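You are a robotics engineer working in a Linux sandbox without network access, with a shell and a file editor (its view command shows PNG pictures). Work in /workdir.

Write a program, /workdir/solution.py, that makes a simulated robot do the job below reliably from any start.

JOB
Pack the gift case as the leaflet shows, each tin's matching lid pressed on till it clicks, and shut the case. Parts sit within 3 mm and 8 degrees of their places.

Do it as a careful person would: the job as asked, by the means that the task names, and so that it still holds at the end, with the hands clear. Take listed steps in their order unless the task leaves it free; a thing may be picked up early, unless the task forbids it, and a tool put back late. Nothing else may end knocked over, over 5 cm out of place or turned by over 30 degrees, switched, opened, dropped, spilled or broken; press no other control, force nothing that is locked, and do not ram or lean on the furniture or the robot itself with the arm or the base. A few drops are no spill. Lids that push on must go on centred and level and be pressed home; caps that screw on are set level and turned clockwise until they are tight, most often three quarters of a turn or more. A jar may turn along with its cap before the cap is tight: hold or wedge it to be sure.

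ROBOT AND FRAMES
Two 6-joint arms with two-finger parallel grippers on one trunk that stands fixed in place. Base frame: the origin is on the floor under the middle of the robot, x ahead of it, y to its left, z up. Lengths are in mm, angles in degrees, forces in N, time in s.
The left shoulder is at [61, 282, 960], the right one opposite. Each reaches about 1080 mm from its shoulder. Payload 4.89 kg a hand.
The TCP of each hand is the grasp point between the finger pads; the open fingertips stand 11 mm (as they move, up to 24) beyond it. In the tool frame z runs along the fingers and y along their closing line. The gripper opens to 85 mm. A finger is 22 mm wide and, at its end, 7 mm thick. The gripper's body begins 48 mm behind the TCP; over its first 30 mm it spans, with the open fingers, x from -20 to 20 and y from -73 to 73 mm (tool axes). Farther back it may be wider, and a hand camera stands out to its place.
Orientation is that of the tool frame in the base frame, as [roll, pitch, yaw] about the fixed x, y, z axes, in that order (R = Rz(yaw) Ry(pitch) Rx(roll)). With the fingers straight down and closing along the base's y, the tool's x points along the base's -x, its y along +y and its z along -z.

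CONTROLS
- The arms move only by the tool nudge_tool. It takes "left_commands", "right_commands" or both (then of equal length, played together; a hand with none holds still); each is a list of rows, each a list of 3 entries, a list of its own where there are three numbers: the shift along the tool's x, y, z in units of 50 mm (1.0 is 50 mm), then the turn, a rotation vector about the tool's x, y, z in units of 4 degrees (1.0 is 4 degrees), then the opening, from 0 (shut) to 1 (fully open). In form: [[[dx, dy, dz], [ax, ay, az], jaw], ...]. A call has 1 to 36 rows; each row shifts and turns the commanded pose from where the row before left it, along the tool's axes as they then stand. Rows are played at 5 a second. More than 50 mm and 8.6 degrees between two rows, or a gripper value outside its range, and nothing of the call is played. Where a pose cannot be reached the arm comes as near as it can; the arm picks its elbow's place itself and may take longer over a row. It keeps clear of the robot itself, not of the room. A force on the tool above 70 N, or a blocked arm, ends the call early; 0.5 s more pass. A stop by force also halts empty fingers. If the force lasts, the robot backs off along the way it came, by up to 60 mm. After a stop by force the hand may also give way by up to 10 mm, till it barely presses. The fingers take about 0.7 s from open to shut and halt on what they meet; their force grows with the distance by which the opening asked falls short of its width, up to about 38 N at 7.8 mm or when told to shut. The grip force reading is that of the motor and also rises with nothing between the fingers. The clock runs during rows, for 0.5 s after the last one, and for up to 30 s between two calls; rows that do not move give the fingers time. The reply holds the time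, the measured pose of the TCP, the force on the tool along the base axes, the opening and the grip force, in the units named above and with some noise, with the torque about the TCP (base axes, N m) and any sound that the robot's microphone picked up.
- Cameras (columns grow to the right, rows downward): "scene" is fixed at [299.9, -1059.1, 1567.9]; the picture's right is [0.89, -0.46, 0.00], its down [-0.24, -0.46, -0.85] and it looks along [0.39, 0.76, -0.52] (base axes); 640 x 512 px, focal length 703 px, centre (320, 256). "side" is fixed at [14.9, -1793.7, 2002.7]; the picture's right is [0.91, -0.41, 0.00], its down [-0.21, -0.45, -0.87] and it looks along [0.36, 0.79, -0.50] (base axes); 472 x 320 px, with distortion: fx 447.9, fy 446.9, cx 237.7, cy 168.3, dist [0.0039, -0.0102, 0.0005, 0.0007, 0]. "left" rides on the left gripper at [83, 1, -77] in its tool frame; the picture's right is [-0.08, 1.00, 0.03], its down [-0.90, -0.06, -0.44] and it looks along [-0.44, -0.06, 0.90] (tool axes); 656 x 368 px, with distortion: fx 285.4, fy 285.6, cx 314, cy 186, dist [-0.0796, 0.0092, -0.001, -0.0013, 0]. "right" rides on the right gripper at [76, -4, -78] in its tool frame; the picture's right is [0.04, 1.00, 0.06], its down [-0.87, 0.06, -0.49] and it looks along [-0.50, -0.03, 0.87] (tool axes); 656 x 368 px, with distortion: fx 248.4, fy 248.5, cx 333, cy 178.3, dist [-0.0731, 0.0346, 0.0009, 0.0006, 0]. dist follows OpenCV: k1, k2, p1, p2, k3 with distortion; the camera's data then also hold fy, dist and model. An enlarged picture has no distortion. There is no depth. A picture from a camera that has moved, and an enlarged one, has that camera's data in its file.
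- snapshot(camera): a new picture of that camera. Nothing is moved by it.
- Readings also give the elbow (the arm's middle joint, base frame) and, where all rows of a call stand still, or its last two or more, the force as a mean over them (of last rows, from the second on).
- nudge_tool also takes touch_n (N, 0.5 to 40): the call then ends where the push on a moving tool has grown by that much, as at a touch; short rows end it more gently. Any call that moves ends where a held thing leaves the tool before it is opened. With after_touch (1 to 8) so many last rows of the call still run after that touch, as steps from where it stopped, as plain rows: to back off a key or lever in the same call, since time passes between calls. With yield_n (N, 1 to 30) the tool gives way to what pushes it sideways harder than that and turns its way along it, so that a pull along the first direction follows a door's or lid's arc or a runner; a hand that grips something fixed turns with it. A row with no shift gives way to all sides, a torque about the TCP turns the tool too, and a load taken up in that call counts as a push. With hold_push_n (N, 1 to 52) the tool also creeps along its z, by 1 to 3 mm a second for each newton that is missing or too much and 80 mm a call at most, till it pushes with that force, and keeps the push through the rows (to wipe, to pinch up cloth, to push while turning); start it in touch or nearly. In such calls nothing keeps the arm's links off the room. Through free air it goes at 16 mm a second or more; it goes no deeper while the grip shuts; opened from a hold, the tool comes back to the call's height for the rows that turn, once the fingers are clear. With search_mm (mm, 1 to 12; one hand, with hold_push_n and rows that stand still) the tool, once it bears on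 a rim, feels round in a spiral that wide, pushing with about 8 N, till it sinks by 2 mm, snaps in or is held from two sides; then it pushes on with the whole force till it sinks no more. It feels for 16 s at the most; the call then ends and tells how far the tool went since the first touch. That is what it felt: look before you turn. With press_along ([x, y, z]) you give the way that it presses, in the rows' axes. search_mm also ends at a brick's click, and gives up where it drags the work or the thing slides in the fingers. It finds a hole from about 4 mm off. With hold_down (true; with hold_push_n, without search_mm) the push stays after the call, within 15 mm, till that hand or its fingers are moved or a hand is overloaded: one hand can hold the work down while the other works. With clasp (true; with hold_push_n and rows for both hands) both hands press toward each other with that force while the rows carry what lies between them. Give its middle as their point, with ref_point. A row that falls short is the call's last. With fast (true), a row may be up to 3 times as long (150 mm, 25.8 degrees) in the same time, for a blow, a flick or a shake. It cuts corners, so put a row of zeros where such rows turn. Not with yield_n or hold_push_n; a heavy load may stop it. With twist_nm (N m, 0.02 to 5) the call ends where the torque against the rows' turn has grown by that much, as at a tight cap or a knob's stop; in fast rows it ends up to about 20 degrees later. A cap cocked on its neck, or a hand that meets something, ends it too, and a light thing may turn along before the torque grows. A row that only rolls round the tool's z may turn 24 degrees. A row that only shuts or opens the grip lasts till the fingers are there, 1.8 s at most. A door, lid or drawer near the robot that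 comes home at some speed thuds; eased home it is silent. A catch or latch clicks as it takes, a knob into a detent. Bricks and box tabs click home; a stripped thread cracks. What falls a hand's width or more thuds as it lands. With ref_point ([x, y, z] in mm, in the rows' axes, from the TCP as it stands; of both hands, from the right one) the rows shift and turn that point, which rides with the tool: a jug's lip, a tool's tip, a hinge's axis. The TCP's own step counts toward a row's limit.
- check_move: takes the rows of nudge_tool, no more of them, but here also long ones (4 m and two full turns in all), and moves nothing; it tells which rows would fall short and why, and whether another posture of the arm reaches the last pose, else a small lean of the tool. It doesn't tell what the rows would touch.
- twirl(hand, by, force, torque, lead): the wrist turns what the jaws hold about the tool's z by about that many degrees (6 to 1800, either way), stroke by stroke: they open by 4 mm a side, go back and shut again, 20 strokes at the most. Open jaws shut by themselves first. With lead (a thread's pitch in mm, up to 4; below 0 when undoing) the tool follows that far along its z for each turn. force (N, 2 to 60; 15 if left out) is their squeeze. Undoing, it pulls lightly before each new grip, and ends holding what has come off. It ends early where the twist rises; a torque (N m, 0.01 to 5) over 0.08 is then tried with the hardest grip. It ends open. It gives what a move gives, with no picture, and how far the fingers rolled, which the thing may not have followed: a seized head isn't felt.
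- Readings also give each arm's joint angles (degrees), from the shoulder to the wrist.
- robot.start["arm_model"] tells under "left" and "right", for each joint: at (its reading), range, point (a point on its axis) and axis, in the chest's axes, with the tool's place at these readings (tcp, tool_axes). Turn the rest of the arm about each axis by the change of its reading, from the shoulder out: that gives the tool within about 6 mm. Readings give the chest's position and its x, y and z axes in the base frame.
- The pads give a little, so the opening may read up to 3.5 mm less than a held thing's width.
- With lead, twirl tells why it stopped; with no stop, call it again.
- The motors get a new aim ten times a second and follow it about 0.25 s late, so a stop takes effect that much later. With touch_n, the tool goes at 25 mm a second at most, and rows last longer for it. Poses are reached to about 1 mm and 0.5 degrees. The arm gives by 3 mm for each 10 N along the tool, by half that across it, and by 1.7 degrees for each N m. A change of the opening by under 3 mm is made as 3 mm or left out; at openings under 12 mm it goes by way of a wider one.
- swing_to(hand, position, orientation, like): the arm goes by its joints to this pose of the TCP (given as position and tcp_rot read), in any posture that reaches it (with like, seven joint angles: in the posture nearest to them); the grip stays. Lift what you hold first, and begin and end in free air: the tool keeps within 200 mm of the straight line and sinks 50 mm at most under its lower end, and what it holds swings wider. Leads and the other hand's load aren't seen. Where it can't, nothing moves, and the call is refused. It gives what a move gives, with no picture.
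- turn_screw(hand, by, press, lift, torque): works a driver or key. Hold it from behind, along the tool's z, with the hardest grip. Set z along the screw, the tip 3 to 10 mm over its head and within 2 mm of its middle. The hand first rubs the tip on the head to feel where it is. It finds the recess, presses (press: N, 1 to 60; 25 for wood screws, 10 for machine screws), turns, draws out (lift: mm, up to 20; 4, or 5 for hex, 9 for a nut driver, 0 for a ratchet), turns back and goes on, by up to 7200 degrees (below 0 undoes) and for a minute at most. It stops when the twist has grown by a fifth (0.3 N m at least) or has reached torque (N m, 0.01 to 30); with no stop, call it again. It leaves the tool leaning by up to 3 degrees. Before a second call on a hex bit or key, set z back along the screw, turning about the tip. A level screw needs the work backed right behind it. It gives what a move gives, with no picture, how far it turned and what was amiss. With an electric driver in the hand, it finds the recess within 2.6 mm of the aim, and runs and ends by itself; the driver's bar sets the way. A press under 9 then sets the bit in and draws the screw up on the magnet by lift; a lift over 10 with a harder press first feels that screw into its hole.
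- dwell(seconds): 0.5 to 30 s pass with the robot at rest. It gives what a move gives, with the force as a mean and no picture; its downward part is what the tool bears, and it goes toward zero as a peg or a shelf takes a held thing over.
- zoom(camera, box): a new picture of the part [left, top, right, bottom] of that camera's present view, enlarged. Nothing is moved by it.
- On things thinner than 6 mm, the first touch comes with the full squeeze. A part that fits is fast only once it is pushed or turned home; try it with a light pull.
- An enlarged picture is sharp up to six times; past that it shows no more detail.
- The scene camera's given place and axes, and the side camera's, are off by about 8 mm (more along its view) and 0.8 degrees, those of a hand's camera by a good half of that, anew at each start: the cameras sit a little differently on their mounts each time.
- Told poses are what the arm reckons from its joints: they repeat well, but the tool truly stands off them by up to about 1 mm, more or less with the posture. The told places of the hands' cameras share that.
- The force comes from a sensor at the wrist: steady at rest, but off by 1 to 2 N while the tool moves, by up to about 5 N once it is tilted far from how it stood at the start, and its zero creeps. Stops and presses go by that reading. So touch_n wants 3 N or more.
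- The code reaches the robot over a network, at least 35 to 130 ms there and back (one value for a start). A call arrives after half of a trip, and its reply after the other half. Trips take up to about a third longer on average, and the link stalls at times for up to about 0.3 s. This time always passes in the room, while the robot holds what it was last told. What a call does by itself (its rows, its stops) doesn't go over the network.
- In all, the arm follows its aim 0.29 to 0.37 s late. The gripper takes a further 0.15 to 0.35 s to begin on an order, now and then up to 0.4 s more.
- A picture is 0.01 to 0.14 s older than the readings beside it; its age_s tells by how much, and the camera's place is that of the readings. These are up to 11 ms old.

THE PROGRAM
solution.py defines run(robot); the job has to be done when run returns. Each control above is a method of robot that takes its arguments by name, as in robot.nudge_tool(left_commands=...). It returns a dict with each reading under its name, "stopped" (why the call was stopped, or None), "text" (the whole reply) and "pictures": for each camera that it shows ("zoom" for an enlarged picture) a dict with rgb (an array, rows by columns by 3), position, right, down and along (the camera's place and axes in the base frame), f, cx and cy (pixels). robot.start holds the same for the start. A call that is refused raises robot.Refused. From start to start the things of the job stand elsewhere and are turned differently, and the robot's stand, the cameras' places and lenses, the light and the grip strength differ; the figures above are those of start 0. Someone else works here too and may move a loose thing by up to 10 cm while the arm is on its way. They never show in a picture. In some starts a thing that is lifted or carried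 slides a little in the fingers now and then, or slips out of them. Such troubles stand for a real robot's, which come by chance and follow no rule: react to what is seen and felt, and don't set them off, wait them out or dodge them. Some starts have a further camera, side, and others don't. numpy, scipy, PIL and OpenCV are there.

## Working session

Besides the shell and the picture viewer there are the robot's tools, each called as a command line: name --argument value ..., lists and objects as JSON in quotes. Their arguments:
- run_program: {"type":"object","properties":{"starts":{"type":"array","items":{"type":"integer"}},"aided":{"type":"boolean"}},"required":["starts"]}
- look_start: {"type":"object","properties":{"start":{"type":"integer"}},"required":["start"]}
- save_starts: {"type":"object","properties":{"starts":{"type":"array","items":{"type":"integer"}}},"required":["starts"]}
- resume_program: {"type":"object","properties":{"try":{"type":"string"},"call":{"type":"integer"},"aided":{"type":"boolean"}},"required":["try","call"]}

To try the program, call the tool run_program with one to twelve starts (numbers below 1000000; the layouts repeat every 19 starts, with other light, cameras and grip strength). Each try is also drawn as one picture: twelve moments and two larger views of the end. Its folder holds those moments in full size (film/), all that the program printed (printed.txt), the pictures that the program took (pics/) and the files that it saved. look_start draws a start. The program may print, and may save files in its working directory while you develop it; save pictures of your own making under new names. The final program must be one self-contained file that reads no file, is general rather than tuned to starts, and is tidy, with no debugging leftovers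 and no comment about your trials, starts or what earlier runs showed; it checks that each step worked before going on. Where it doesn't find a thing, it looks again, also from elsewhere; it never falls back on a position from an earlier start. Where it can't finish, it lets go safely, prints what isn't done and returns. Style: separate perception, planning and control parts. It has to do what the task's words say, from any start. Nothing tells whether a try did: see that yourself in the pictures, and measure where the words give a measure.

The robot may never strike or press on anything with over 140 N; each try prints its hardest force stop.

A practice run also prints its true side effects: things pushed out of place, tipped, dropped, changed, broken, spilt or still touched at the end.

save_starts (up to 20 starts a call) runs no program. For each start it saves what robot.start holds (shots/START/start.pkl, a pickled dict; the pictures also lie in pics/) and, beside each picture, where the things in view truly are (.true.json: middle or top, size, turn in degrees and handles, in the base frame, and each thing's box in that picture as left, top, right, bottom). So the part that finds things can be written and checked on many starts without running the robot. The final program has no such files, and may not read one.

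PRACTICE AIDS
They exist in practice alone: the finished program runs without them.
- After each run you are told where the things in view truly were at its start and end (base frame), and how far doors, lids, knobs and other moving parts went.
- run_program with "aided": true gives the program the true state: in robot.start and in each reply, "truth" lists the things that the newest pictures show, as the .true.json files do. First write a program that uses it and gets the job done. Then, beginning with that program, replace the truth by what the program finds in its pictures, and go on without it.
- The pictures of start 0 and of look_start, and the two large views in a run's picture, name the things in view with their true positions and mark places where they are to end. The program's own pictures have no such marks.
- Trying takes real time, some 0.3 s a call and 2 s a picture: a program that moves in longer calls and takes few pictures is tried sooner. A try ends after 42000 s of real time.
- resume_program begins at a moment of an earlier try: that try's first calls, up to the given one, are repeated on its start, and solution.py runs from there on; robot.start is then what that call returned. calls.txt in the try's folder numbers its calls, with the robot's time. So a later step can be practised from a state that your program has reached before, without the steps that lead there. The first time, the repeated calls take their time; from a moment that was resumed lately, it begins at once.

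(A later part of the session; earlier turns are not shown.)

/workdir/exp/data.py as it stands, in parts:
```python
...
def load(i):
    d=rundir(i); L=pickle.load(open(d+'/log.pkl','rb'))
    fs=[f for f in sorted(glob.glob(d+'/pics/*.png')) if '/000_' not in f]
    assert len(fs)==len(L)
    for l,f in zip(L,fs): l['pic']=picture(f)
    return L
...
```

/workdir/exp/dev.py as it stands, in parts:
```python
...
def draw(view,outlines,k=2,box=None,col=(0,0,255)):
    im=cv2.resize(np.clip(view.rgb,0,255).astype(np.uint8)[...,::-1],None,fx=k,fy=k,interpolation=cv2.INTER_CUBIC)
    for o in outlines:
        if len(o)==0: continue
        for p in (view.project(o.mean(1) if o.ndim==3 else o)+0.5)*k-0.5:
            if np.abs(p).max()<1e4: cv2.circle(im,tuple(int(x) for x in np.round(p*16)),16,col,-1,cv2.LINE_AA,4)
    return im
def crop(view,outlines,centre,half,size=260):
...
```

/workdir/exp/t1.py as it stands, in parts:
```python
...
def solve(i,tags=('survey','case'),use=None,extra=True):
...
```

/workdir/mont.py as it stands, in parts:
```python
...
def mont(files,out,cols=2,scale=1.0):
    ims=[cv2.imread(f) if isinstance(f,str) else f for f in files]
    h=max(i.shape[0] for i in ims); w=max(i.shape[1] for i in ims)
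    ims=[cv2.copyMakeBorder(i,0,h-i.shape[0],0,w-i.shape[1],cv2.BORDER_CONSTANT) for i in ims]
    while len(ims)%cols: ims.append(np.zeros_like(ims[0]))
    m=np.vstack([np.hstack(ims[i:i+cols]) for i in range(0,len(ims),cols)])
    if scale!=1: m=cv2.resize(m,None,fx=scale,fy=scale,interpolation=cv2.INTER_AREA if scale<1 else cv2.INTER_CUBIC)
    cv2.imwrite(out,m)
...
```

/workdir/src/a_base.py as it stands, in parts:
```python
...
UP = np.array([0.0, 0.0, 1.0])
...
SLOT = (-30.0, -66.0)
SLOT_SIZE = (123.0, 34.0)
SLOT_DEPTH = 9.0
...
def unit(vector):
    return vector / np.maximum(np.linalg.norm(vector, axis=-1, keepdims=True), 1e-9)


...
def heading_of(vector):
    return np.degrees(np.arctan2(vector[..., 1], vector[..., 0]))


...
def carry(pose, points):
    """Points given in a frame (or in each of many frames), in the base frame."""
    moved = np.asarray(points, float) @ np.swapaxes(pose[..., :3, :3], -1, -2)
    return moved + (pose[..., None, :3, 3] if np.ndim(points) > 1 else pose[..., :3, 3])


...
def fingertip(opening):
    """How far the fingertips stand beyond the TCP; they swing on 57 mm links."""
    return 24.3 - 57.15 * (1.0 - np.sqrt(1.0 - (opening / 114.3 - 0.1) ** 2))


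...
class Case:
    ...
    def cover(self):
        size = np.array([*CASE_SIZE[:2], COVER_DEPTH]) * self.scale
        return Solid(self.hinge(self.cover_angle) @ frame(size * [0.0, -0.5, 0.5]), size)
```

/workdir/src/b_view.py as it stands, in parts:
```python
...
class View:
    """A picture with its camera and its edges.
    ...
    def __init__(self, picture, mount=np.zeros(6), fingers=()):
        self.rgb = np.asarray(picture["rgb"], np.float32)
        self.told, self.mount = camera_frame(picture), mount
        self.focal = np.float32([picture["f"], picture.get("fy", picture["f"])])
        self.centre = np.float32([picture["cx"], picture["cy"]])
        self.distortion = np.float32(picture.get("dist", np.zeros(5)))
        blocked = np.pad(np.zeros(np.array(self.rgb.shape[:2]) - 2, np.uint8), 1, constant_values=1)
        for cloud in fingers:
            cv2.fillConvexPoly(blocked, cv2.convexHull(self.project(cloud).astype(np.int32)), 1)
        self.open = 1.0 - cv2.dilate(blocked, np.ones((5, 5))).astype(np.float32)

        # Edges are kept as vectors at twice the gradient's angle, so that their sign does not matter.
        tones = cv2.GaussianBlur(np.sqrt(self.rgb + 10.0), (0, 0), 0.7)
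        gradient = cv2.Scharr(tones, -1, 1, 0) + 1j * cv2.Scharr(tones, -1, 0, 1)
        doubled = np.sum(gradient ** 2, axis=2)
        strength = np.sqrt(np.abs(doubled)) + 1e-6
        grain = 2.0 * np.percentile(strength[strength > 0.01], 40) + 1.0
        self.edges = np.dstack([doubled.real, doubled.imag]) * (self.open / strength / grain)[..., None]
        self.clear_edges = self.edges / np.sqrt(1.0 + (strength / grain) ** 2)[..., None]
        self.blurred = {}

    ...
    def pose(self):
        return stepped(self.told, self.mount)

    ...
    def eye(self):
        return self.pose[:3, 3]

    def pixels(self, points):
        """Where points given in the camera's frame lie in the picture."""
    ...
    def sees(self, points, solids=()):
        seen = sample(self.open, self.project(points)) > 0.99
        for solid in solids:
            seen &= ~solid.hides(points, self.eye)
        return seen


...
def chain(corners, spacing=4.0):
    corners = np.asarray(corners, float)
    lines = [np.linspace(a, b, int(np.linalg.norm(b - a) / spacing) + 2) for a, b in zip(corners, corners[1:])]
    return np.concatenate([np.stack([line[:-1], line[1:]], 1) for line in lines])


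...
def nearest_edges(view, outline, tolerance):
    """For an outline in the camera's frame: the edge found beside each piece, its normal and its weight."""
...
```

```bash
cd /workdir/exp && cat > t2.py <<'EOF'
from t1 import *
from scipy.optimize import least_squares
import copy
def full(i,free=(1,0,0,0),show=False):
    case,ls,views,outl,vis,pl,p=solve(i)
    n=len(p); spread=np.array([10,10,10,.01,.01,3,.03]+[6,6,8,.5,.5,.5]*2+[0.3]*3*len(ls)+[.02*free[0]+1e-6,3*free[1]+1e-6,3*free[1]+1e-6,.02*free[2]+1e-7,.01*free[3]+1e-7]*2)
    q=np.r_[p,np.zeros(10)]
    base=[(v.focal.astype(float),v.centre.astype(float),v.distortion.astype(float)) for v in views]
    def setk(q):
        for v,l,b in zip(views,ls,base):
            k=q[n:n+5] if l['side']=='left' else q[n+5:]
            v.focal=b[0]*(1+k[0]); v.centre=b[1]+k[1:3]; v.distortion=b[2]+[k[3],k[4],0,0,0]
    for tol in (1.5,1,.6,.4,.4):
        setk(q); F=[nearest_edges(v,carry(P,o),tol) for v,o,P in zip(views,outl,pl(q[:n]))]
        def rs(q):
            setk(q); return [np.sum((f[0]-v.pixels(carry(P,o.mean(1))))*f[1],1)*np.sqrt(f[2]) for f,v,o,P in zip(F,views,outl,pl(q[:n]))]
        fun=lambda s: np.r_[np.concatenate(rs(s*spread)),s]
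        s=q/spread; r0=fun(s); J=np.array([(fun(s+d)-r0)/1e-3 for d in np.eye(len(s))*1e-3]).T
        q=(s-np.linalg.lstsq(J,r0,rcond=None)[0])*spread
    R=rs(q); rms=[np.sqrt((r*r).sum()/f[2].sum()) for r,f in zip(R,F)]
    print(i,q[[0,1,2,5]],'s%.4f'%q[6],q[7:13],q[13:19],q[n:n+5]*[100,1,1,100,100],q[n+5:]*[100,1,1,100,100],'nuis %.2f'%q[19:n].std(),'%.3f'%np.mean(rms))
    if show: print(np.array(rms))
    return case,ls,views,outl,vis,pl,q[:n]
if __name__=='__main__':
  for i in (0,1,3,4,7,8,15):
    for fr in((0,0,0,0),(1,0,0,0),(1,1,0,0),(1,1,1,1)): full(i,fr,show=i in(3,4) and sum(fr)==4)
EOF
python t2.py
```

```text
0 [-0.61 -0.25  0.12 -0.42] s0.0011 [ 0.25 -1.22 -3.73 -0.3  -0.33 -0.02] [-1.52 -0.75  5.14 -0.24 -0.41  0.04] [-0. -0.  0. -0. -0.] [-0. -0.  0.  0.  0.] nuis 0.10 0.230
0 [-0.62 -0.22  0.18 -0.43] s0.0009 [ 0.24 -1.17 -3.54 -0.29 -0.32 -0.01] [-1.39 -0.49  6.11 -0.2  -0.45  0.05] [-0.06 -0.   -0.   -0.   -0.  ] [-0.35 -0.   -0.    0.    0.  ] nuis 0.09 0.229
0 [-0.6  -0.22  0.12 -0.42] s0.0008 [-0.05 -1.19 -3.73 -0.33 -0.41 -0.01] [-1.86 -0.58  6.13 -0.17 -0.47  0.06] [ 0.02 -0.65  0.16 -0.   -0.  ] [-0.33 -0.46 -0.17  0.    0.  ] nuis 0.08 0.228
0 [-0.6  -0.21  0.12 -0.42] s0.0010 [-0.04 -1.19 -3.76 -0.33 -0.39 -0.02] [-1.97 -0.56  6.25 -0.14 -0.37  0.06] [-0.01 -0.54  0.2   0.19 -0.19] [-0.44 -0.13 -0.31  0.35 -0.1 ] nuis 0.08 0.228
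1 [-0.1   0.12  0.94  0.47] s-0.0006 [ 4.08 -1.17 -0.61  0.12  0.15 -0.62] [-1.65 -2.86  8.79  0.17  0.42 -0.13] [-0. -0.  0. -0. -0.] [-0.  0.  0. -0. -0.] nuis 0.20 0.349
1 [-0.11  0.12  1.06  0.47] s-0.0005 [ 4.01 -1.06 -0.44  0.12  0.16 -0.62] [-1.49 -2.74  9.47  0.18  0.39 -0.13] [-0.1 -0.   0.  -0.  -0. ] [-0.29  0.    0.   -0.   -0.  ] nuis 0.19 0.348
1 [-0.17  0.14  1.08  0.43] s-0.0007 [ 3.92 -1.08 -0.61  0.1   0.11 -0.59] [ 0.14 -2.91  8.37 -0.06  0.73 -0.14] [-0.04 -0.33  0.11 -0.   -0.  ] [ 0.07  2.93  0.91 -0.   -0.  ] nuis 0.17 0.342
1 [-0.18  0.13  1.17  0.38] s-0.0007 [ 3.98 -1.11 -0.7   0.09  0.1  -0.56] [ 0.69 -2.79  8.81 -0.29 -0.01 -0.17] [-0.07 -0.33  0.06  0.35 -0.38] [ 0.08 -0.06  1.98 -1.27 -0.18] nuis 0.16 0.337
3 [-1.03  0.26  0.71 -0.46] s-0.0007 [ 2.61 -0.37  0.21 -0.62 -0.55 -0.08] [ 3.83 -2.53 -0.98 -0.3  -0.29  0.06] [-0. -0.  0. -0. -0.] [ 0.  0. -0.  0.  0.] nuis 0.19 0.467
3 [-0.99  0.19  0.84 -0.45] s-0.0007 [ 2.36 -0.21  0.88 -0.59 -0.51 -0.09] [ 2.15 -2.26 -6.21 -0.26  0.03  0.06] [-0.26 -0.   -0.   -0.   -0.  ] [ 1.85  0.   -0.    0.   -0.  ] nuis 0.21 0.458
3 [-1.01  0.17  0.82 -0.44] s-0.0007 [ 2.04 -0.33  0.9  -0.58 -0.56 -0.08] [ 2.79 -3.25 -5.06  0.09  0.11  0.02] [-0.25 -0.52 -0.14 -0.   -0.  ] [ 1.67  0.98 -2.65  0.    0.  ] nuis 0.21 0.458
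3 [-0.99  0.18  0.81 -0.43] s-0.0002 [ 2.01 -0.3   0.88 -0.61 -0.52 -0.09] [ 2.46 -3.1  -5.06  0.22  0.29  0.05] [-0.32 -0.31  0.04  0.13 -0.11] [ 1.36  1.65 -3.1   1.53 -0.84] nuis 0.20 0.453
[0.24 0.22 0.24 0.19 0.86 0.71 0.72 0.26 0.22 0.28 0.2  0.28 0.73 0.57 0.69 0.59 0.7 ]
4 [ 0.21  0.65  1.35 -0.01] s-0.0079 [10.11 -3.99 -1.67 -0.01 -0.54  0.34] [12.12  3.38  0.27 -0.1  -0.92  0.51] [-0. -0. -0. -0. -0.] [ 0. -0. -0.  0.  0.] nuis 0.27 0.464
4 [0.37 0.51 0.89 0.06] s-0.0078 [ 9.95 -4.17 -0.92  0.   -0.49  0.3 ] [10.66  1.98 -4.7  -0.34 -0.66  0.48] [-0.14 -0.   -0.   -0.   -0.  ] [ 1.93  0.   -0.    0.    0.  ] nuis 0.29 0.458
4 [0.35 0.49 0.89 0.06] s-0.0073 [ 9.81 -4.25 -1.05  0.05 -0.54  0.3 ] [11.09  1.9  -4.69 -0.24 -0.61  0.48] [-0.12 -0.37 -0.33 -0.   -0.  ] [ 1.91  0.72 -0.63  0.    0.  ] nuis 0.28 0.458
4 [0.36 0.51 1.   0.08] s-0.0062 [ 9.6  -4.19 -1.53  0.05 -0.45  0.3 ] [10.21  2.57 -4.04 -0.03 -0.27  0.5 ] [-0.02 -0.12 -0.33 -0.54  0.39] [ 1.17  1.69 -1.19  1.24 -0.04] nuis 0.27 0.450
[0.34 0.4  0.61 0.6  0.28 0.26 0.23 0.25 0.24 0.79 0.66 0.64 0.64 0.38]
7 [ 0.25 -0.23  0.56 -0.22] s-0.0029 [ 1.93 -2.86  9.13 -0.39  0.32 -0.41] [-3.02 -2.45 -0.53 -0.47  0.17 -0.05] [-0. -0.  0. -0.  0.] [-0. -0.  0.  0.  0.] nuis 0.10 0.296
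7 [ 0.25 -0.22  0.79 -0.23] s-0.0030 [ 1.91 -2.63  9.35 -0.37  0.33 -0.41] [-2.87 -2.21 -0.16 -0.45  0.15 -0.05] [-0.14 -0.   -0.   -0.   -0.  ] [-0.19 -0.    0.    0.    0.  ] nuis 0.10 0.295
7 [ 0.27 -0.22  0.83 -0.23] s-0.0031 [ 1.67 -2.65  9.4  -0.39  0.29 -0.4 ] [-3.2  -2.01 -0.42 -0.52  0.1  -0.03] [-0.15 -0.35  0.03  0.   -0.  ] [-0.15 -0.48  0.53 -0.   -0.  ] nuis 0.10 0.298
7 [ 0.28 -0.23  0.84 -0.26] s-0.0032 [ 1.87 -2.65  8.79 -0.5   0.33 -0.36] [-3.14 -1.96 -0.28 -0.57 -0.03 -0.02] [-0.12  0.04  0.52  0.95 -0.88] [-0.21 -1.09  0.84 -0.03 -0.12] nuis 0.12 0.327
8 [0.46 0.75 1.07 0.02] s-0.0009 [ 1.46  3.23 -5.56  0.05 -0.29  0.09] [  0.57   1.12 -12.35  -0.08  -0.2   -0.16] [-0. -0. -0. -0. -0.] [-0. -0.  0.  0.  0.] nuis 0.16 0.236
8 [0.48 0.79 1.09 0.  ] s-0.0010 [ 1.4   3.35 -5.03  0.07 -0.29  0.1 ] [  0.89   1.3  -11.38  -0.05  -0.26  -0.15] [-0.17 -0.   -0.   -0.   -0.  ] [-0.34 -0.   -0.    0.    0.  ] nuis 0.16 0.236
8 [0.49 0.72 0.98 0.01] s-0.0010 [ 1.05  3.01 -4.86  0.15 -0.39  0.11] [  0.59   1.23 -10.87  -0.    -0.33  -0.15] [-0.14 -0.72 -0.53 -0.   -0.  ] [-0.46 -0.63 -0.23 -0.   -0.  ] nuis 0.15 0.233
8 [0.49 0.72 0.97 0.01] s-0.0010 [ 1.02  3.01 -4.9   0.13 -0.33  0.11] [  0.55   1.23 -10.8    0.02  -0.35  -0.15] [-0.1  -0.49 -0.43 -0.15 -0.08] [-0.51 -0.77 -0.37  0.12 -0.1 ] nuis 0.16 0.233
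15 [ 0.01  0.54  0.36 -0.38] s-0.0003 [ 4.47 -1.62 12.22  0.    0.27 -0.07] [ 3.31 -3.39 -0.01 -0.35 -0.1  -0.03] [-0. -0.  0. -0. -0.] [-0.  0. -0.  0.  0.] nuis 0.15 0.248
15 [-0.01  0.57  0.6  -0.38] s-0.0002 [ 4.3  -1.37 12.78  0.03  0.31 -0.06] [ 3.47 -3.15  0.3  -0.32 -0.12 -0.03] [-0.28 -0.    0.   -0.   -0.  ] [-0.18  0.   -0.    0.    0.  ] nuis 0.15 0.247
15 [ 0.    0.57  0.56 -0.37] s-0.0000 [ 4.03 -1.27 12.24 -0.12  0.19 -0.07] [ 3.53 -3.28  0.49 -0.28 -0.12 -0.04] [-0.13 -0.89  0.86 -0.   -0.  ] [-0.22  0.05 -0.3   0.    0.  ] nuis 0.14 0.246
15 [ 0.    0.57  0.54 -0.36] s-0.0000 [ 3.99 -1.32 12.2  -0.17  0.23 -0.07] [ 3.48 -3.29  0.5  -0.26 -0.07 -0.04] [-0.1  -0.7   1.09 -0.12 -0.05] [-0.25  0.28 -0.38  0.17 -0.05] nuis 0.14 0.245
```

```bash
cd /workdir/exp && python - <<'EOF'
from t1 import *
ims=[]
for i,ks in((3,(-1,-3)),(4,(-1,-3))):
    case,ls,views,outl,vis,pl,p=solve(i)
    for k in ks:
        v=views[k]; ims.append(draw(v,[carry(v.pose@pl(p)[k],outl[k])],1.5))
        e=np.linalg.norm(v.clear_edges,axis=2); 
    ims.append(cv2.resize(cv2.cvtColor((e*255).astype(np.uint8),8),None,fx=1.5,fy=1.5))
mont.mont(ims,'../view/m.png',2,0.9)
EOF
```

```text
(no output)
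```

View /workdir/view/m.png

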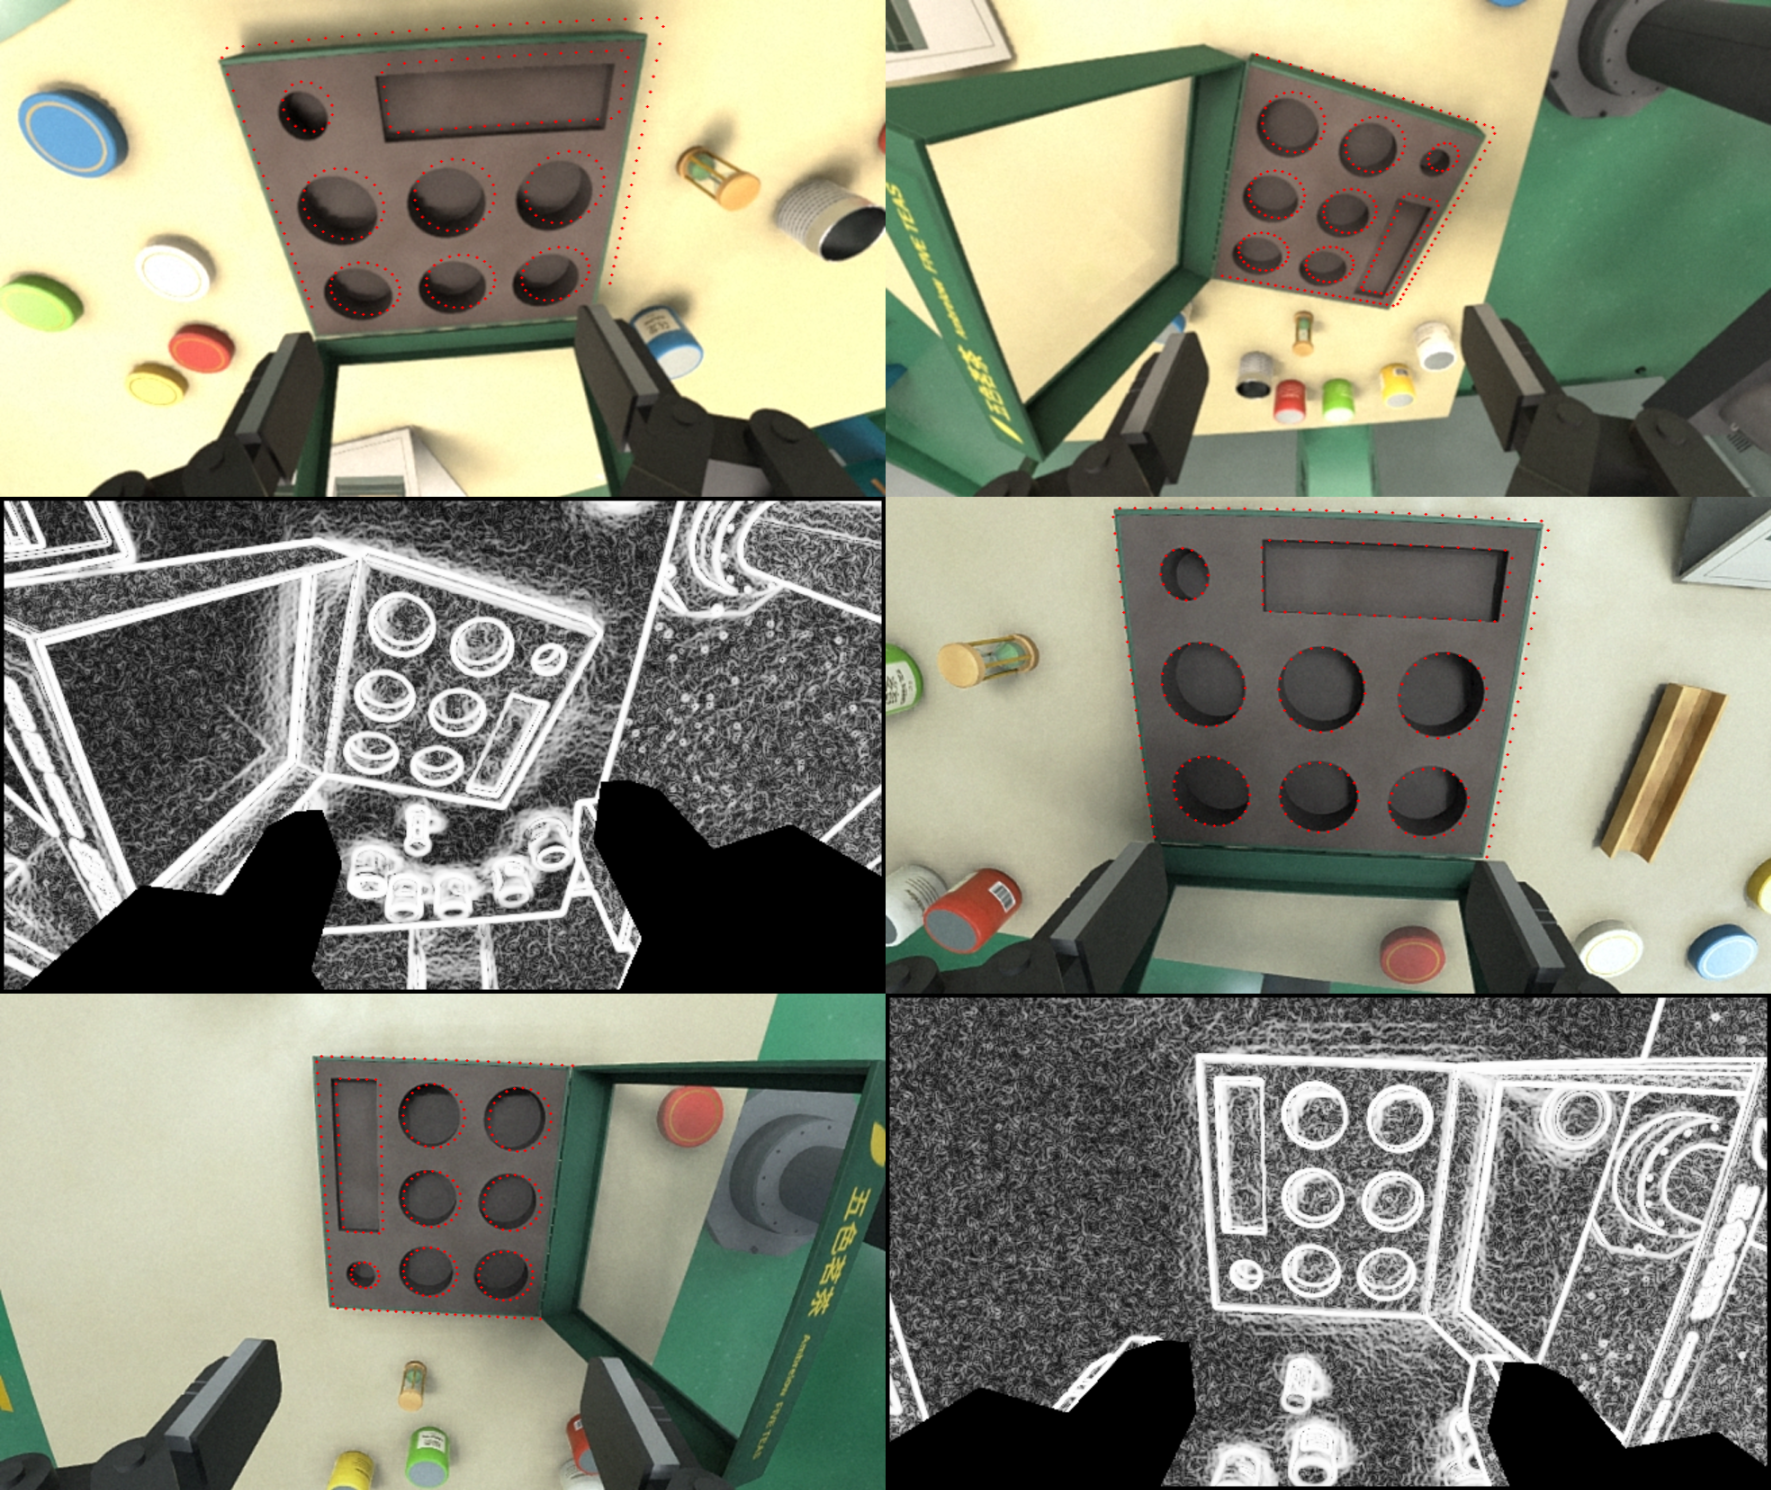

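```bash
cd /workdir/exp && python - <<'EOF'
from t2 import *
ims=[]
def pads(w):
    inner,tip=w/2,fingertip(w); o=[]
    for s in(1,-1):
        o.append(chain([(x,s*(inner+y),tip-z) for x,y,z in((11,0,0),(11,7,0),(11,7,37.5),(11,0,37.5),(11,0,0),(-11,0,0),(-11,0,37.5),(11,0,37.5))],2))
    return np.concatenate(o)
for i in(6,10,17,18):
    case,ls,views,outl,vis,pl,p=full(i,(0,0,0,0))
    for side,m in(('left',p[7:13]),('right',p[13:19])):
        l=[l for l in data.load(i) if l['side']==side and l['tag']==('close' if i>12 else 'survey')][2]
        v=View(l['pic'],m)
        for s in(-1,1): ims.append(crop(v,[carry(l['tool'],pads(l['opening']))],carry(l['tool'],[0,s*(l['opening']/2+5),-8]),26,440))
mont.mont(ims,'../view/m.png',4,1)
EOF
```

```text
6 [ 0.57  0.55 -0.56 -0.05] s-0.0022 [ 5.11 -1.84 -3.86  0.02 -0.11 -0.31] [ 3.94 -1.36 -7.39 -0.21 -0.11 -0.19] [ 0. -0. -0. -0. -0.] [-0. -0. -0.  0.  0.] nuis 0.11 0.232
10 [ 0.43 -0.57  0.51 -0.25] s0.0008 [-1.1   0.06  6.9  -0.06  0.41 -0.18] [-1.91 -0.62 -0.62  0.06 -0.05  0.25] [-0. -0. -0. -0. -0.] [ 0. -0. -0.  0.  0.] nuis 0.11 0.231
17 [-0.6   0.64 -0.65  0.44] s-0.0013 [ 3.92 -1.59 -5.37  0.01  0.34  0.26] [-0.3  -4.55 -2.53  0.13  0.28 -0.25] [ 0. -0. -0. -0. -0.] [ 0. -0. -0. -0. -0.] nuis 0.16 0.228
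18 [-0.07 -0.37  0.35 -0.45] s-0.0012 [ 2.54 -2.35 -5.99  0.45 -0.57 -0.47] [ 3.41 -0.96 -3.78  0.03 -0.4  -0.27] [-0. -0.  0. -0. -0.] [-0. -0. -0.  0.  0.] nuis 0.10 0.234
```

View /workdir/view/m.png

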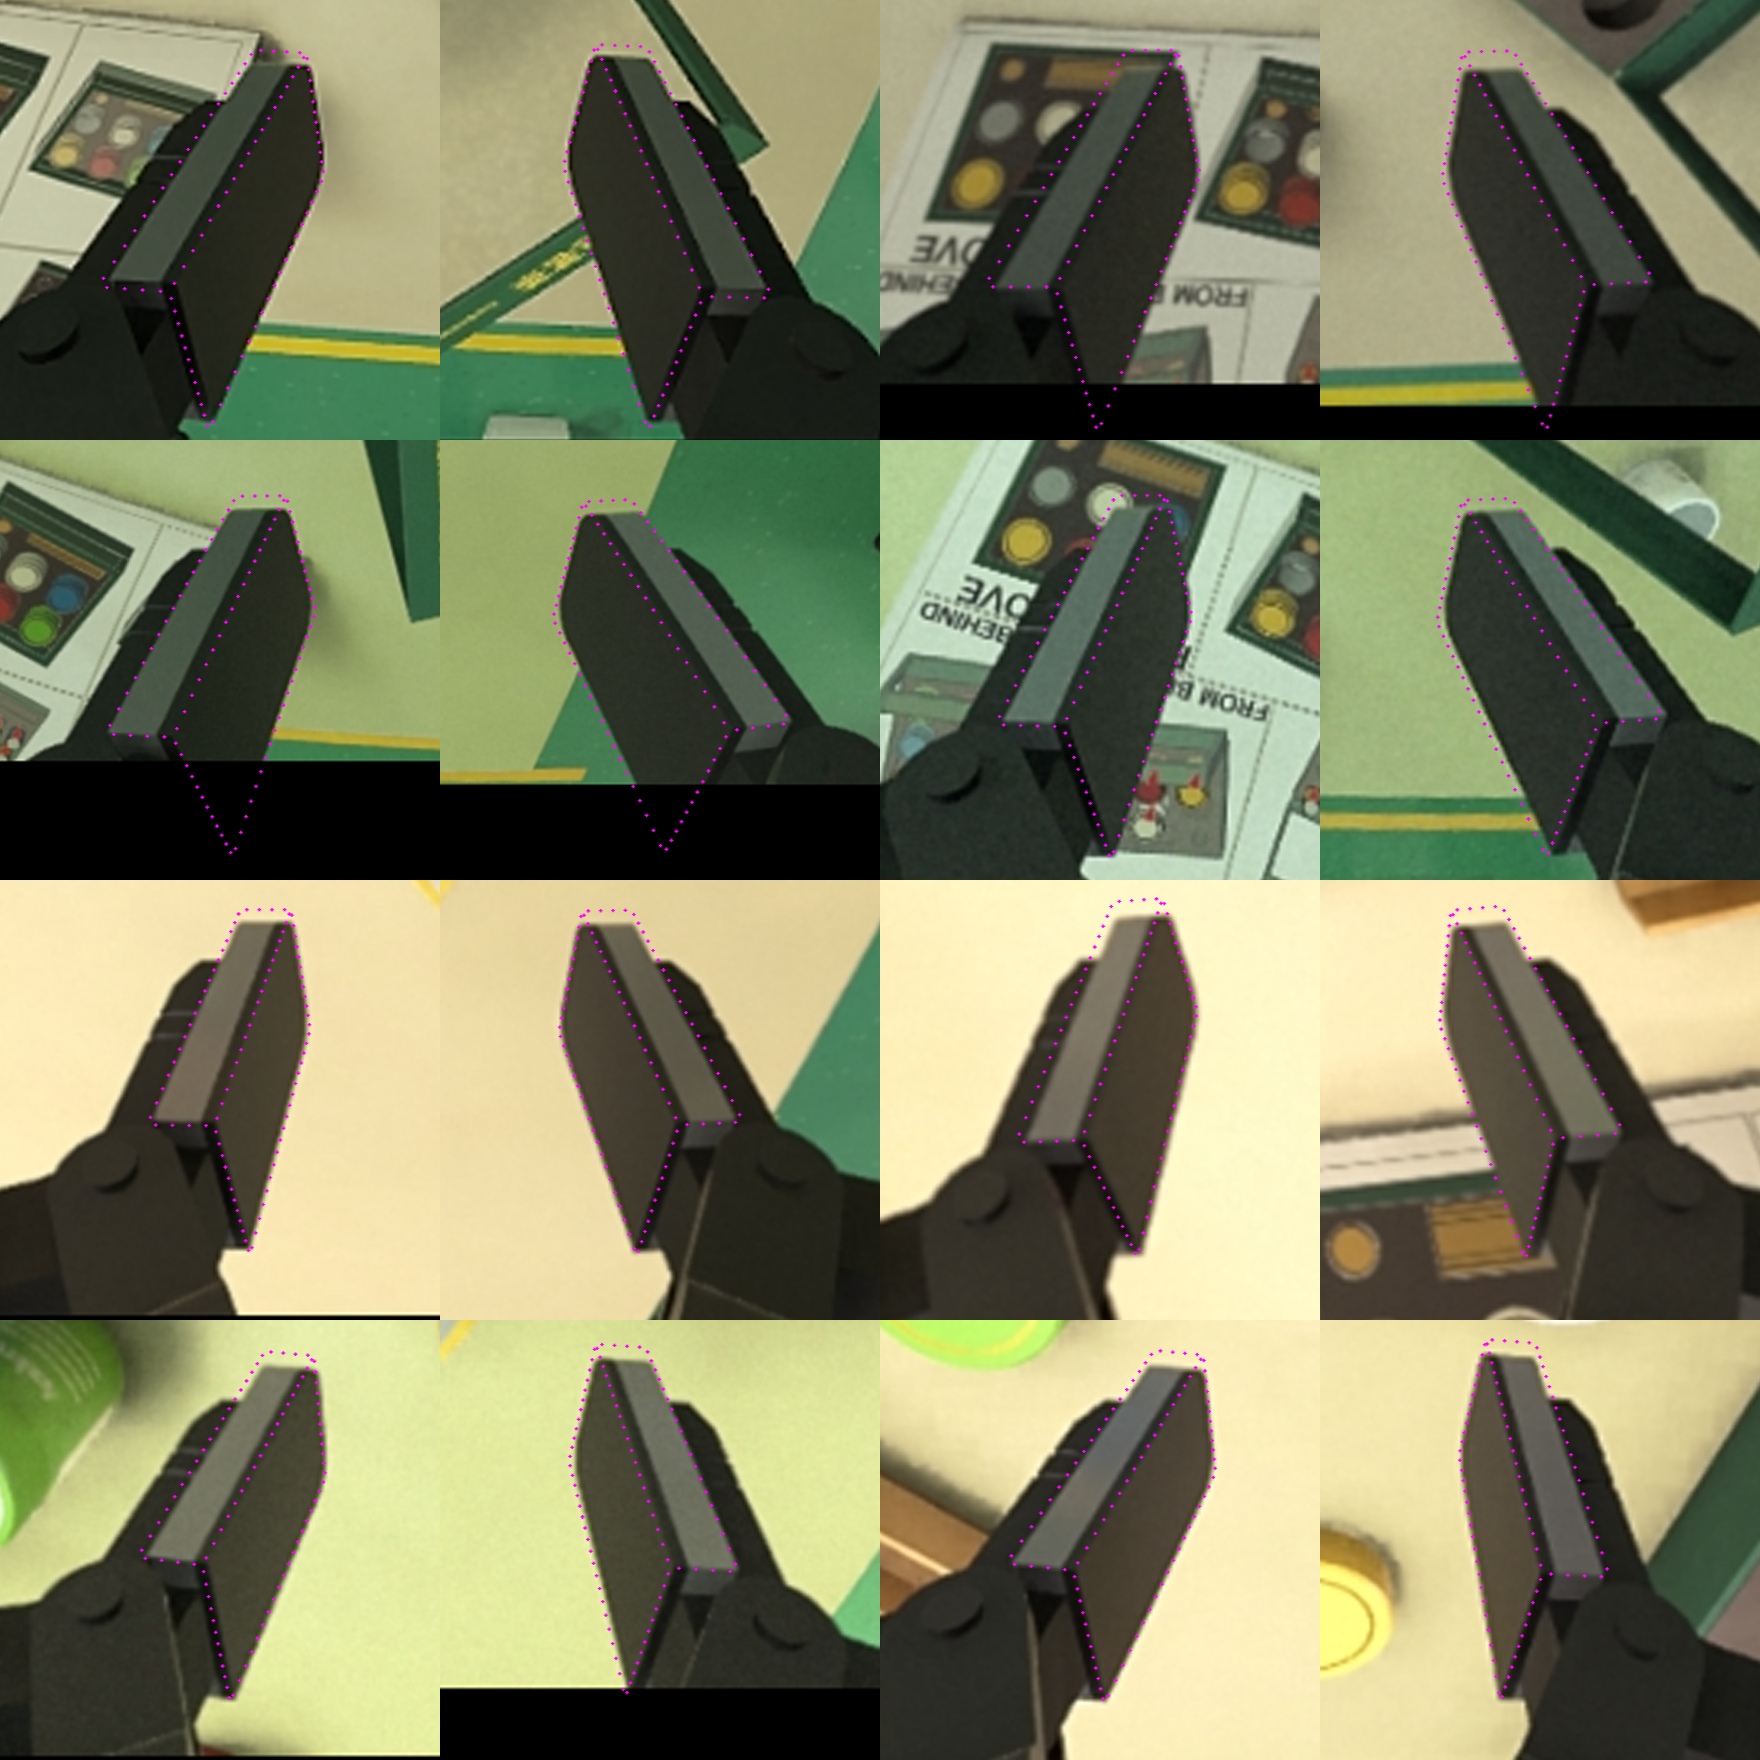

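```bash
cd /workdir && python - <<'EOF'
s=open('src/b_view.py').read()
s=s.replace("""        grain = 2.0 * np.percentile(strength[strength > 0.01], 40) + 1.0
        self.edges = np.dstack([doubled.real, doubled.imag]) * (self.open / strength / grain)[..., None]
        self.clear_edges = self.edges / np.sqrt(1.0 + (strength / grain) ** 2)[..., None]
""","""        grain = 2.0 * np.percentile(strength[strength > 0.01], 40) + 1.0
        self.edges = np.dstack([doubled.real, doubled.imag]) * (self.open / strength / grain)[..., None]
        self.clear_edges = self.edges / np.hypot(1.5, cv2.dilate(strength, np.ones((5, 5))) / grain)[..., None]
""")
open('src/b_view.py','w').write(s)
EOF
cd exp && cat > t3.py <<'EOF'
from t2 import *
import pickle
lines={'tip':((11,1,2.7),(11,6.5,2.7),2),'outer':((11,6.5,2.7),(11,6.5,37.3),1),'root':((11,6.5,37.3),(11,1,37.3),2),'innerg':((11,1,37.3),(11,1,2.7),1),
 'end1':((11,0,2.7),(0,0,1.5),1),'end2':((0,0,1.5),(-11,0,0),1),'far1':((-11,0,0),(-11,0,18),1),'far2':((-11,0,18),(-11,0,37),1)}
acc={k:[] for k in lines}; cacc={}
mounts={}
for i in (0,2,5,6,8,9,10,11,12,13,14,15,16,17,18):
    case,ls,views,outl,vis,pl,p=full(i,(0,0,0,0))
    mounts[i]=p[:19]
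    # case residuals in mm (outward), by group
    for v,l,P in zip(views,ls,pl(p)):
        if l['tag']!='case': continue
        W=v.pose@P; eye=np.linalg.inv(P)[:3,3]
        m=v.sees(carry(W,O.mean(1)*case.scale),[case.cover()]); o=O[m]*case.scale
        out=unit(np.cross(o[:,1]-o[:,0],UP))*np.where(np.isin(G[m],['rim','inner','slot']),-1,1)[:,None]
        tg,n,w=nearest_edges(v,carry(P,o),0.4); a=v.pixels(carry(P,o.mean(1))); b=v.pixels(carry(P,o.mean(1)+out))
        r=np.sum((tg-a)*n,1)/np.sum((b-a)*n,1); facing=np.sum((eye-o.mean(1))*out,1)>0
        for g,rr,ww,oo,f in zip(G[m],r,w,out,facing):
            if ww>0.3: cacc.setdefault((str(g),int(np.round(heading_of(oo)/90))%4,bool(f)),[]).append(rr)
    for side,m in(('left',p[7:13]),('right',p[13:19])):
      for tag in('survey','close'):
        Ls=[l for l in data.load(i) if l['side']==side and l['tag']==tag]; l=Ls[0]; w=np.mean([x['opening'] for x in Ls])
        v=View({**l['pic'],'rgb':np.mean([x['pic']['rgb'] for x in Ls],0)},m); P=np.linalg.inv(v.pose)@l['tool']
        for k,(a,b,ax) in lines.items():
            rr=[]
            for s in(1,-1):
                o=chain([(x,s*(w/2+y),fingertip(w)-z) for x,y,z in(a,b)],1.5); d=np.array([0,s,0]) if ax==1 else np.array([0,0,-1])
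                tg,n,ww=nearest_edges(v,carry(P,o),0.6); A=v.pixels(carry(P,o.mean(1))); B=v.pixels(carry(P,o.mean(1)+d))
                rr.append(np.median((np.sum((tg-A)*n,1)/np.sum((B-A)*n,1))[ww>.1]))
            acc[k].append(rr)
for k,a in acc.items():
    a=np.array(a).reshape(-1,2,2); print(k,np.nanmedian(a,0).ravel(),np.nanstd(a,0).ravel())
for g in groups:
    print(g,[ (f,[round(float(np.median(cacc.get((g,d,f),[np.nan]))),2) for d in range(4)]) for f in(True,False)])
pickle.dump(mounts,open('mounts.pkl','wb'))
EOF
python t3.py 2>/dev/null | tail -18
```

```text
tip [0.72 0.75 0.95 0.66] [0.66 0.63 0.69 0.69]
outer [ 0.51 -0.06  0.39 -0.28] [0.41 0.43 0.36 0.43]
root [0.28 0.26 0.45 0.51] [0.58 0.51 0.61 0.63]
innerg [0.14 0.25 0.24 0.06] [0.49 0.38 0.49 0.38]
end1 [-0.34 -0.82 -0.38 -0.64] [0.39 0.5  0.4  0.45]
end2 [ 0.17 -0.29  0.13 -0.45] [0.38 0.48 0.42 0.45]
far1 [ 0.35 -0.03  0.39 -0.28] [0.37 0.4  0.34 0.39]
far2 [ 0.36 -0.07  0.35 -0.29] [0.35 0.4  0.34 0.37]
rim [(True, [-0.01, nan, -0.12, -0.06]), (False, [-0.23, nan, -0.24, -0.16])]
inner [(True, [-0.61, nan, -0.45, -0.61]), (False, [1.44, nan, 1.46, 1.29])]
slot [(True, [-0.11, 0.25, -0.05, 0.49]), (False, [0.03, 0.51, 0.1, 0.61])]
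timer [(True, [0.02, -0.25, -0.13, 0.09]), (False, [0.11, 0.02, -0.02, 0.12])]
p0 [(True, [-0.11, 0.02, 0.12, -0.06]), (False, [-0.01, 0.11, 0.14, -0.03])]
p1 [(True, [-0.05, 0.03, -0.02, -0.07]), (False, [0.03, 0.09, 0.02, -0.05])]
p2 [(True, [0.04, 0.03, -0.11, -0.05]), (False, [0.12, 0.09, -0.05, 0.01])]
p3 [(True, [-0.06, -0.08, 0.06, 0.07]), (False, [-0.02, 0.03, 0.16, 0.08])]
p4 [(True, [-0.04, -0.06, 0.05, 0.09]), (False, [0.04, 0.04, 0.07, 0.08])]
p5 [(True, [0.09, -0.08, -0.04, 0.03]), (False, [0.11, 0.01, -0.02, 0.06])]
```

```bash
cd /workdir && sed -i 's/self.centre = np.float32(\[picture\["cx"\], picture\["cy"\]\])/self.centre = np.float32([picture["cx"], picture["cy"]]) - 0.5/' src/b_view.py && sed -i 's/SLOT_SIZE = (123.0, 34.0)/SLOT_SIZE = (123.0, 35.0)/' src/a_base.py && cd exp && python t3.py 2>/dev/null | tail -18 | head -13; cd .. && sed -i 's/tones = cv2.GaussianBlur(np.sqrt(self.rgb + 10.0), (0, 0), 0.7)/tones = cv2.GaussianBlur(self.rgb \/ 24.0, (0, 0), 0.7)/' src/b_view.py && cd exp &&  python t3.py 2>/dev/null | tail -21 | head -16 | cut -c1-130
```

```text
tip [0.51 0.51 0.61 0.75] [0.7  0.61 0.58 0.67]
outer [ 0.3   0.23  0.21 -0.  ] [0.41 0.39 0.33 0.39]
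root [ 0.05  0.11 -0.02  0.09] [0.54 0.54 0.64 0.57]
innerg [0.46 0.47 0.39 0.28] [0.45 0.42 0.44 0.35]
end1 [-0.66 -0.66 -0.64 -0.68] [0.37 0.5  0.34 0.44]
end2 [-0.16 -0.16 -0.19 -0.31] [0.34 0.47 0.35 0.44]
far1 [ 0.24  0.2   0.19 -0.04] [0.37 0.37 0.31 0.37]
far2 [ 0.22  0.2   0.17 -0.08] [0.38 0.37 0.31 0.37]
rim [(True, [0.02, nan, -0.1, -0.06]), (False, [-0.22, nan, -0.24, -0.17])]
inner [(True, [-0.58, nan, -0.45, -0.61]), (False, [1.44, nan, 1.48, 1.31])]
slot [(True, [-0.12, -0.22, 0.03, 0.03]), (False, [0.03, 0.05, 0.1, 0.14])]
timer [(True, [0.04, -0.25, -0.14, 0.12]), (False, [0.13, 0.01, -0.01, 0.13])]
p0 [(True, [-0.12, 0.05, 0.1, -0.1]), (False, [0.01, 0.13, 0.15, -0.04])]
16 [-0.33 -0.1  -1.26 -0.21] s-0.0005 [ 3.01  0.03  9.61 -0.3  -0.16 -0.17] [-0.04 -3.52 -3.03 -0.04 -0.12  0.2 ] [-0. -0.  0. -0.
17 [-0.59  0.63 -0.51  0.46] s-0.0008 [ 3.58 -1.56 -5.4   0.1   0.31  0.27] [-0.7  -4.62 -2.45  0.24  0.24 -0.25] [ 0. -0. -0. -0.
18 [-0.04 -0.35  0.39 -0.45] s-0.0009 [ 2.25 -2.5  -5.93  0.52 -0.62 -0.47] [ 2.93 -1.13 -3.69  0.12 -0.44 -0.27] [-0. -0.  0. -0.
tip [0.58 0.55 0.52 0.69] [0.7  0.6  0.6  0.67]
outer [ 0.26  0.2   0.15 -0.04] [0.42 0.38 0.33 0.38]
root [0.06 0.14 0.09 0.12] [0.57 0.53 0.65 0.6 ]
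innerg [0.48 0.48 0.43 0.3 ] [0.44 0.43 0.43 0.37]
end1 [-0.67 -0.73 -0.68 -0.81] [0.32 0.49 0.34 0.45]
end2 [-0.18 -0.2  -0.22 -0.38] [0.36 0.49 0.37 0.43]
far1 [ 0.21  0.14  0.12 -0.08] [0.37 0.35 0.31 0.36]
far2 [ 0.19  0.13  0.11 -0.12] [0.37 0.35 0.31 0.36]
rim [(True, [-0.0, nan, -0.12, -0.07]), (False, [-0.23, nan, -0.24, -0.17])]
inner [(True, [-0.54, nan, -0.43, -0.57]), (False, [1.47, nan, 1.5, 1.34])]
slot [(True, [-0.08, -0.15, 0.02, 0.03]), (False, [0.05, 0.07, 0.11, 0.13])]
timer [(True, [0.09, -0.11, -0.04, 0.16]), (False, [0.19, 0.11, 0.08, 0.18])]
p0 [(True, [-0.04, 0.1, 0.16, -0.0]), (False, [0.08, 0.16, 0.18, 0.05])]
```

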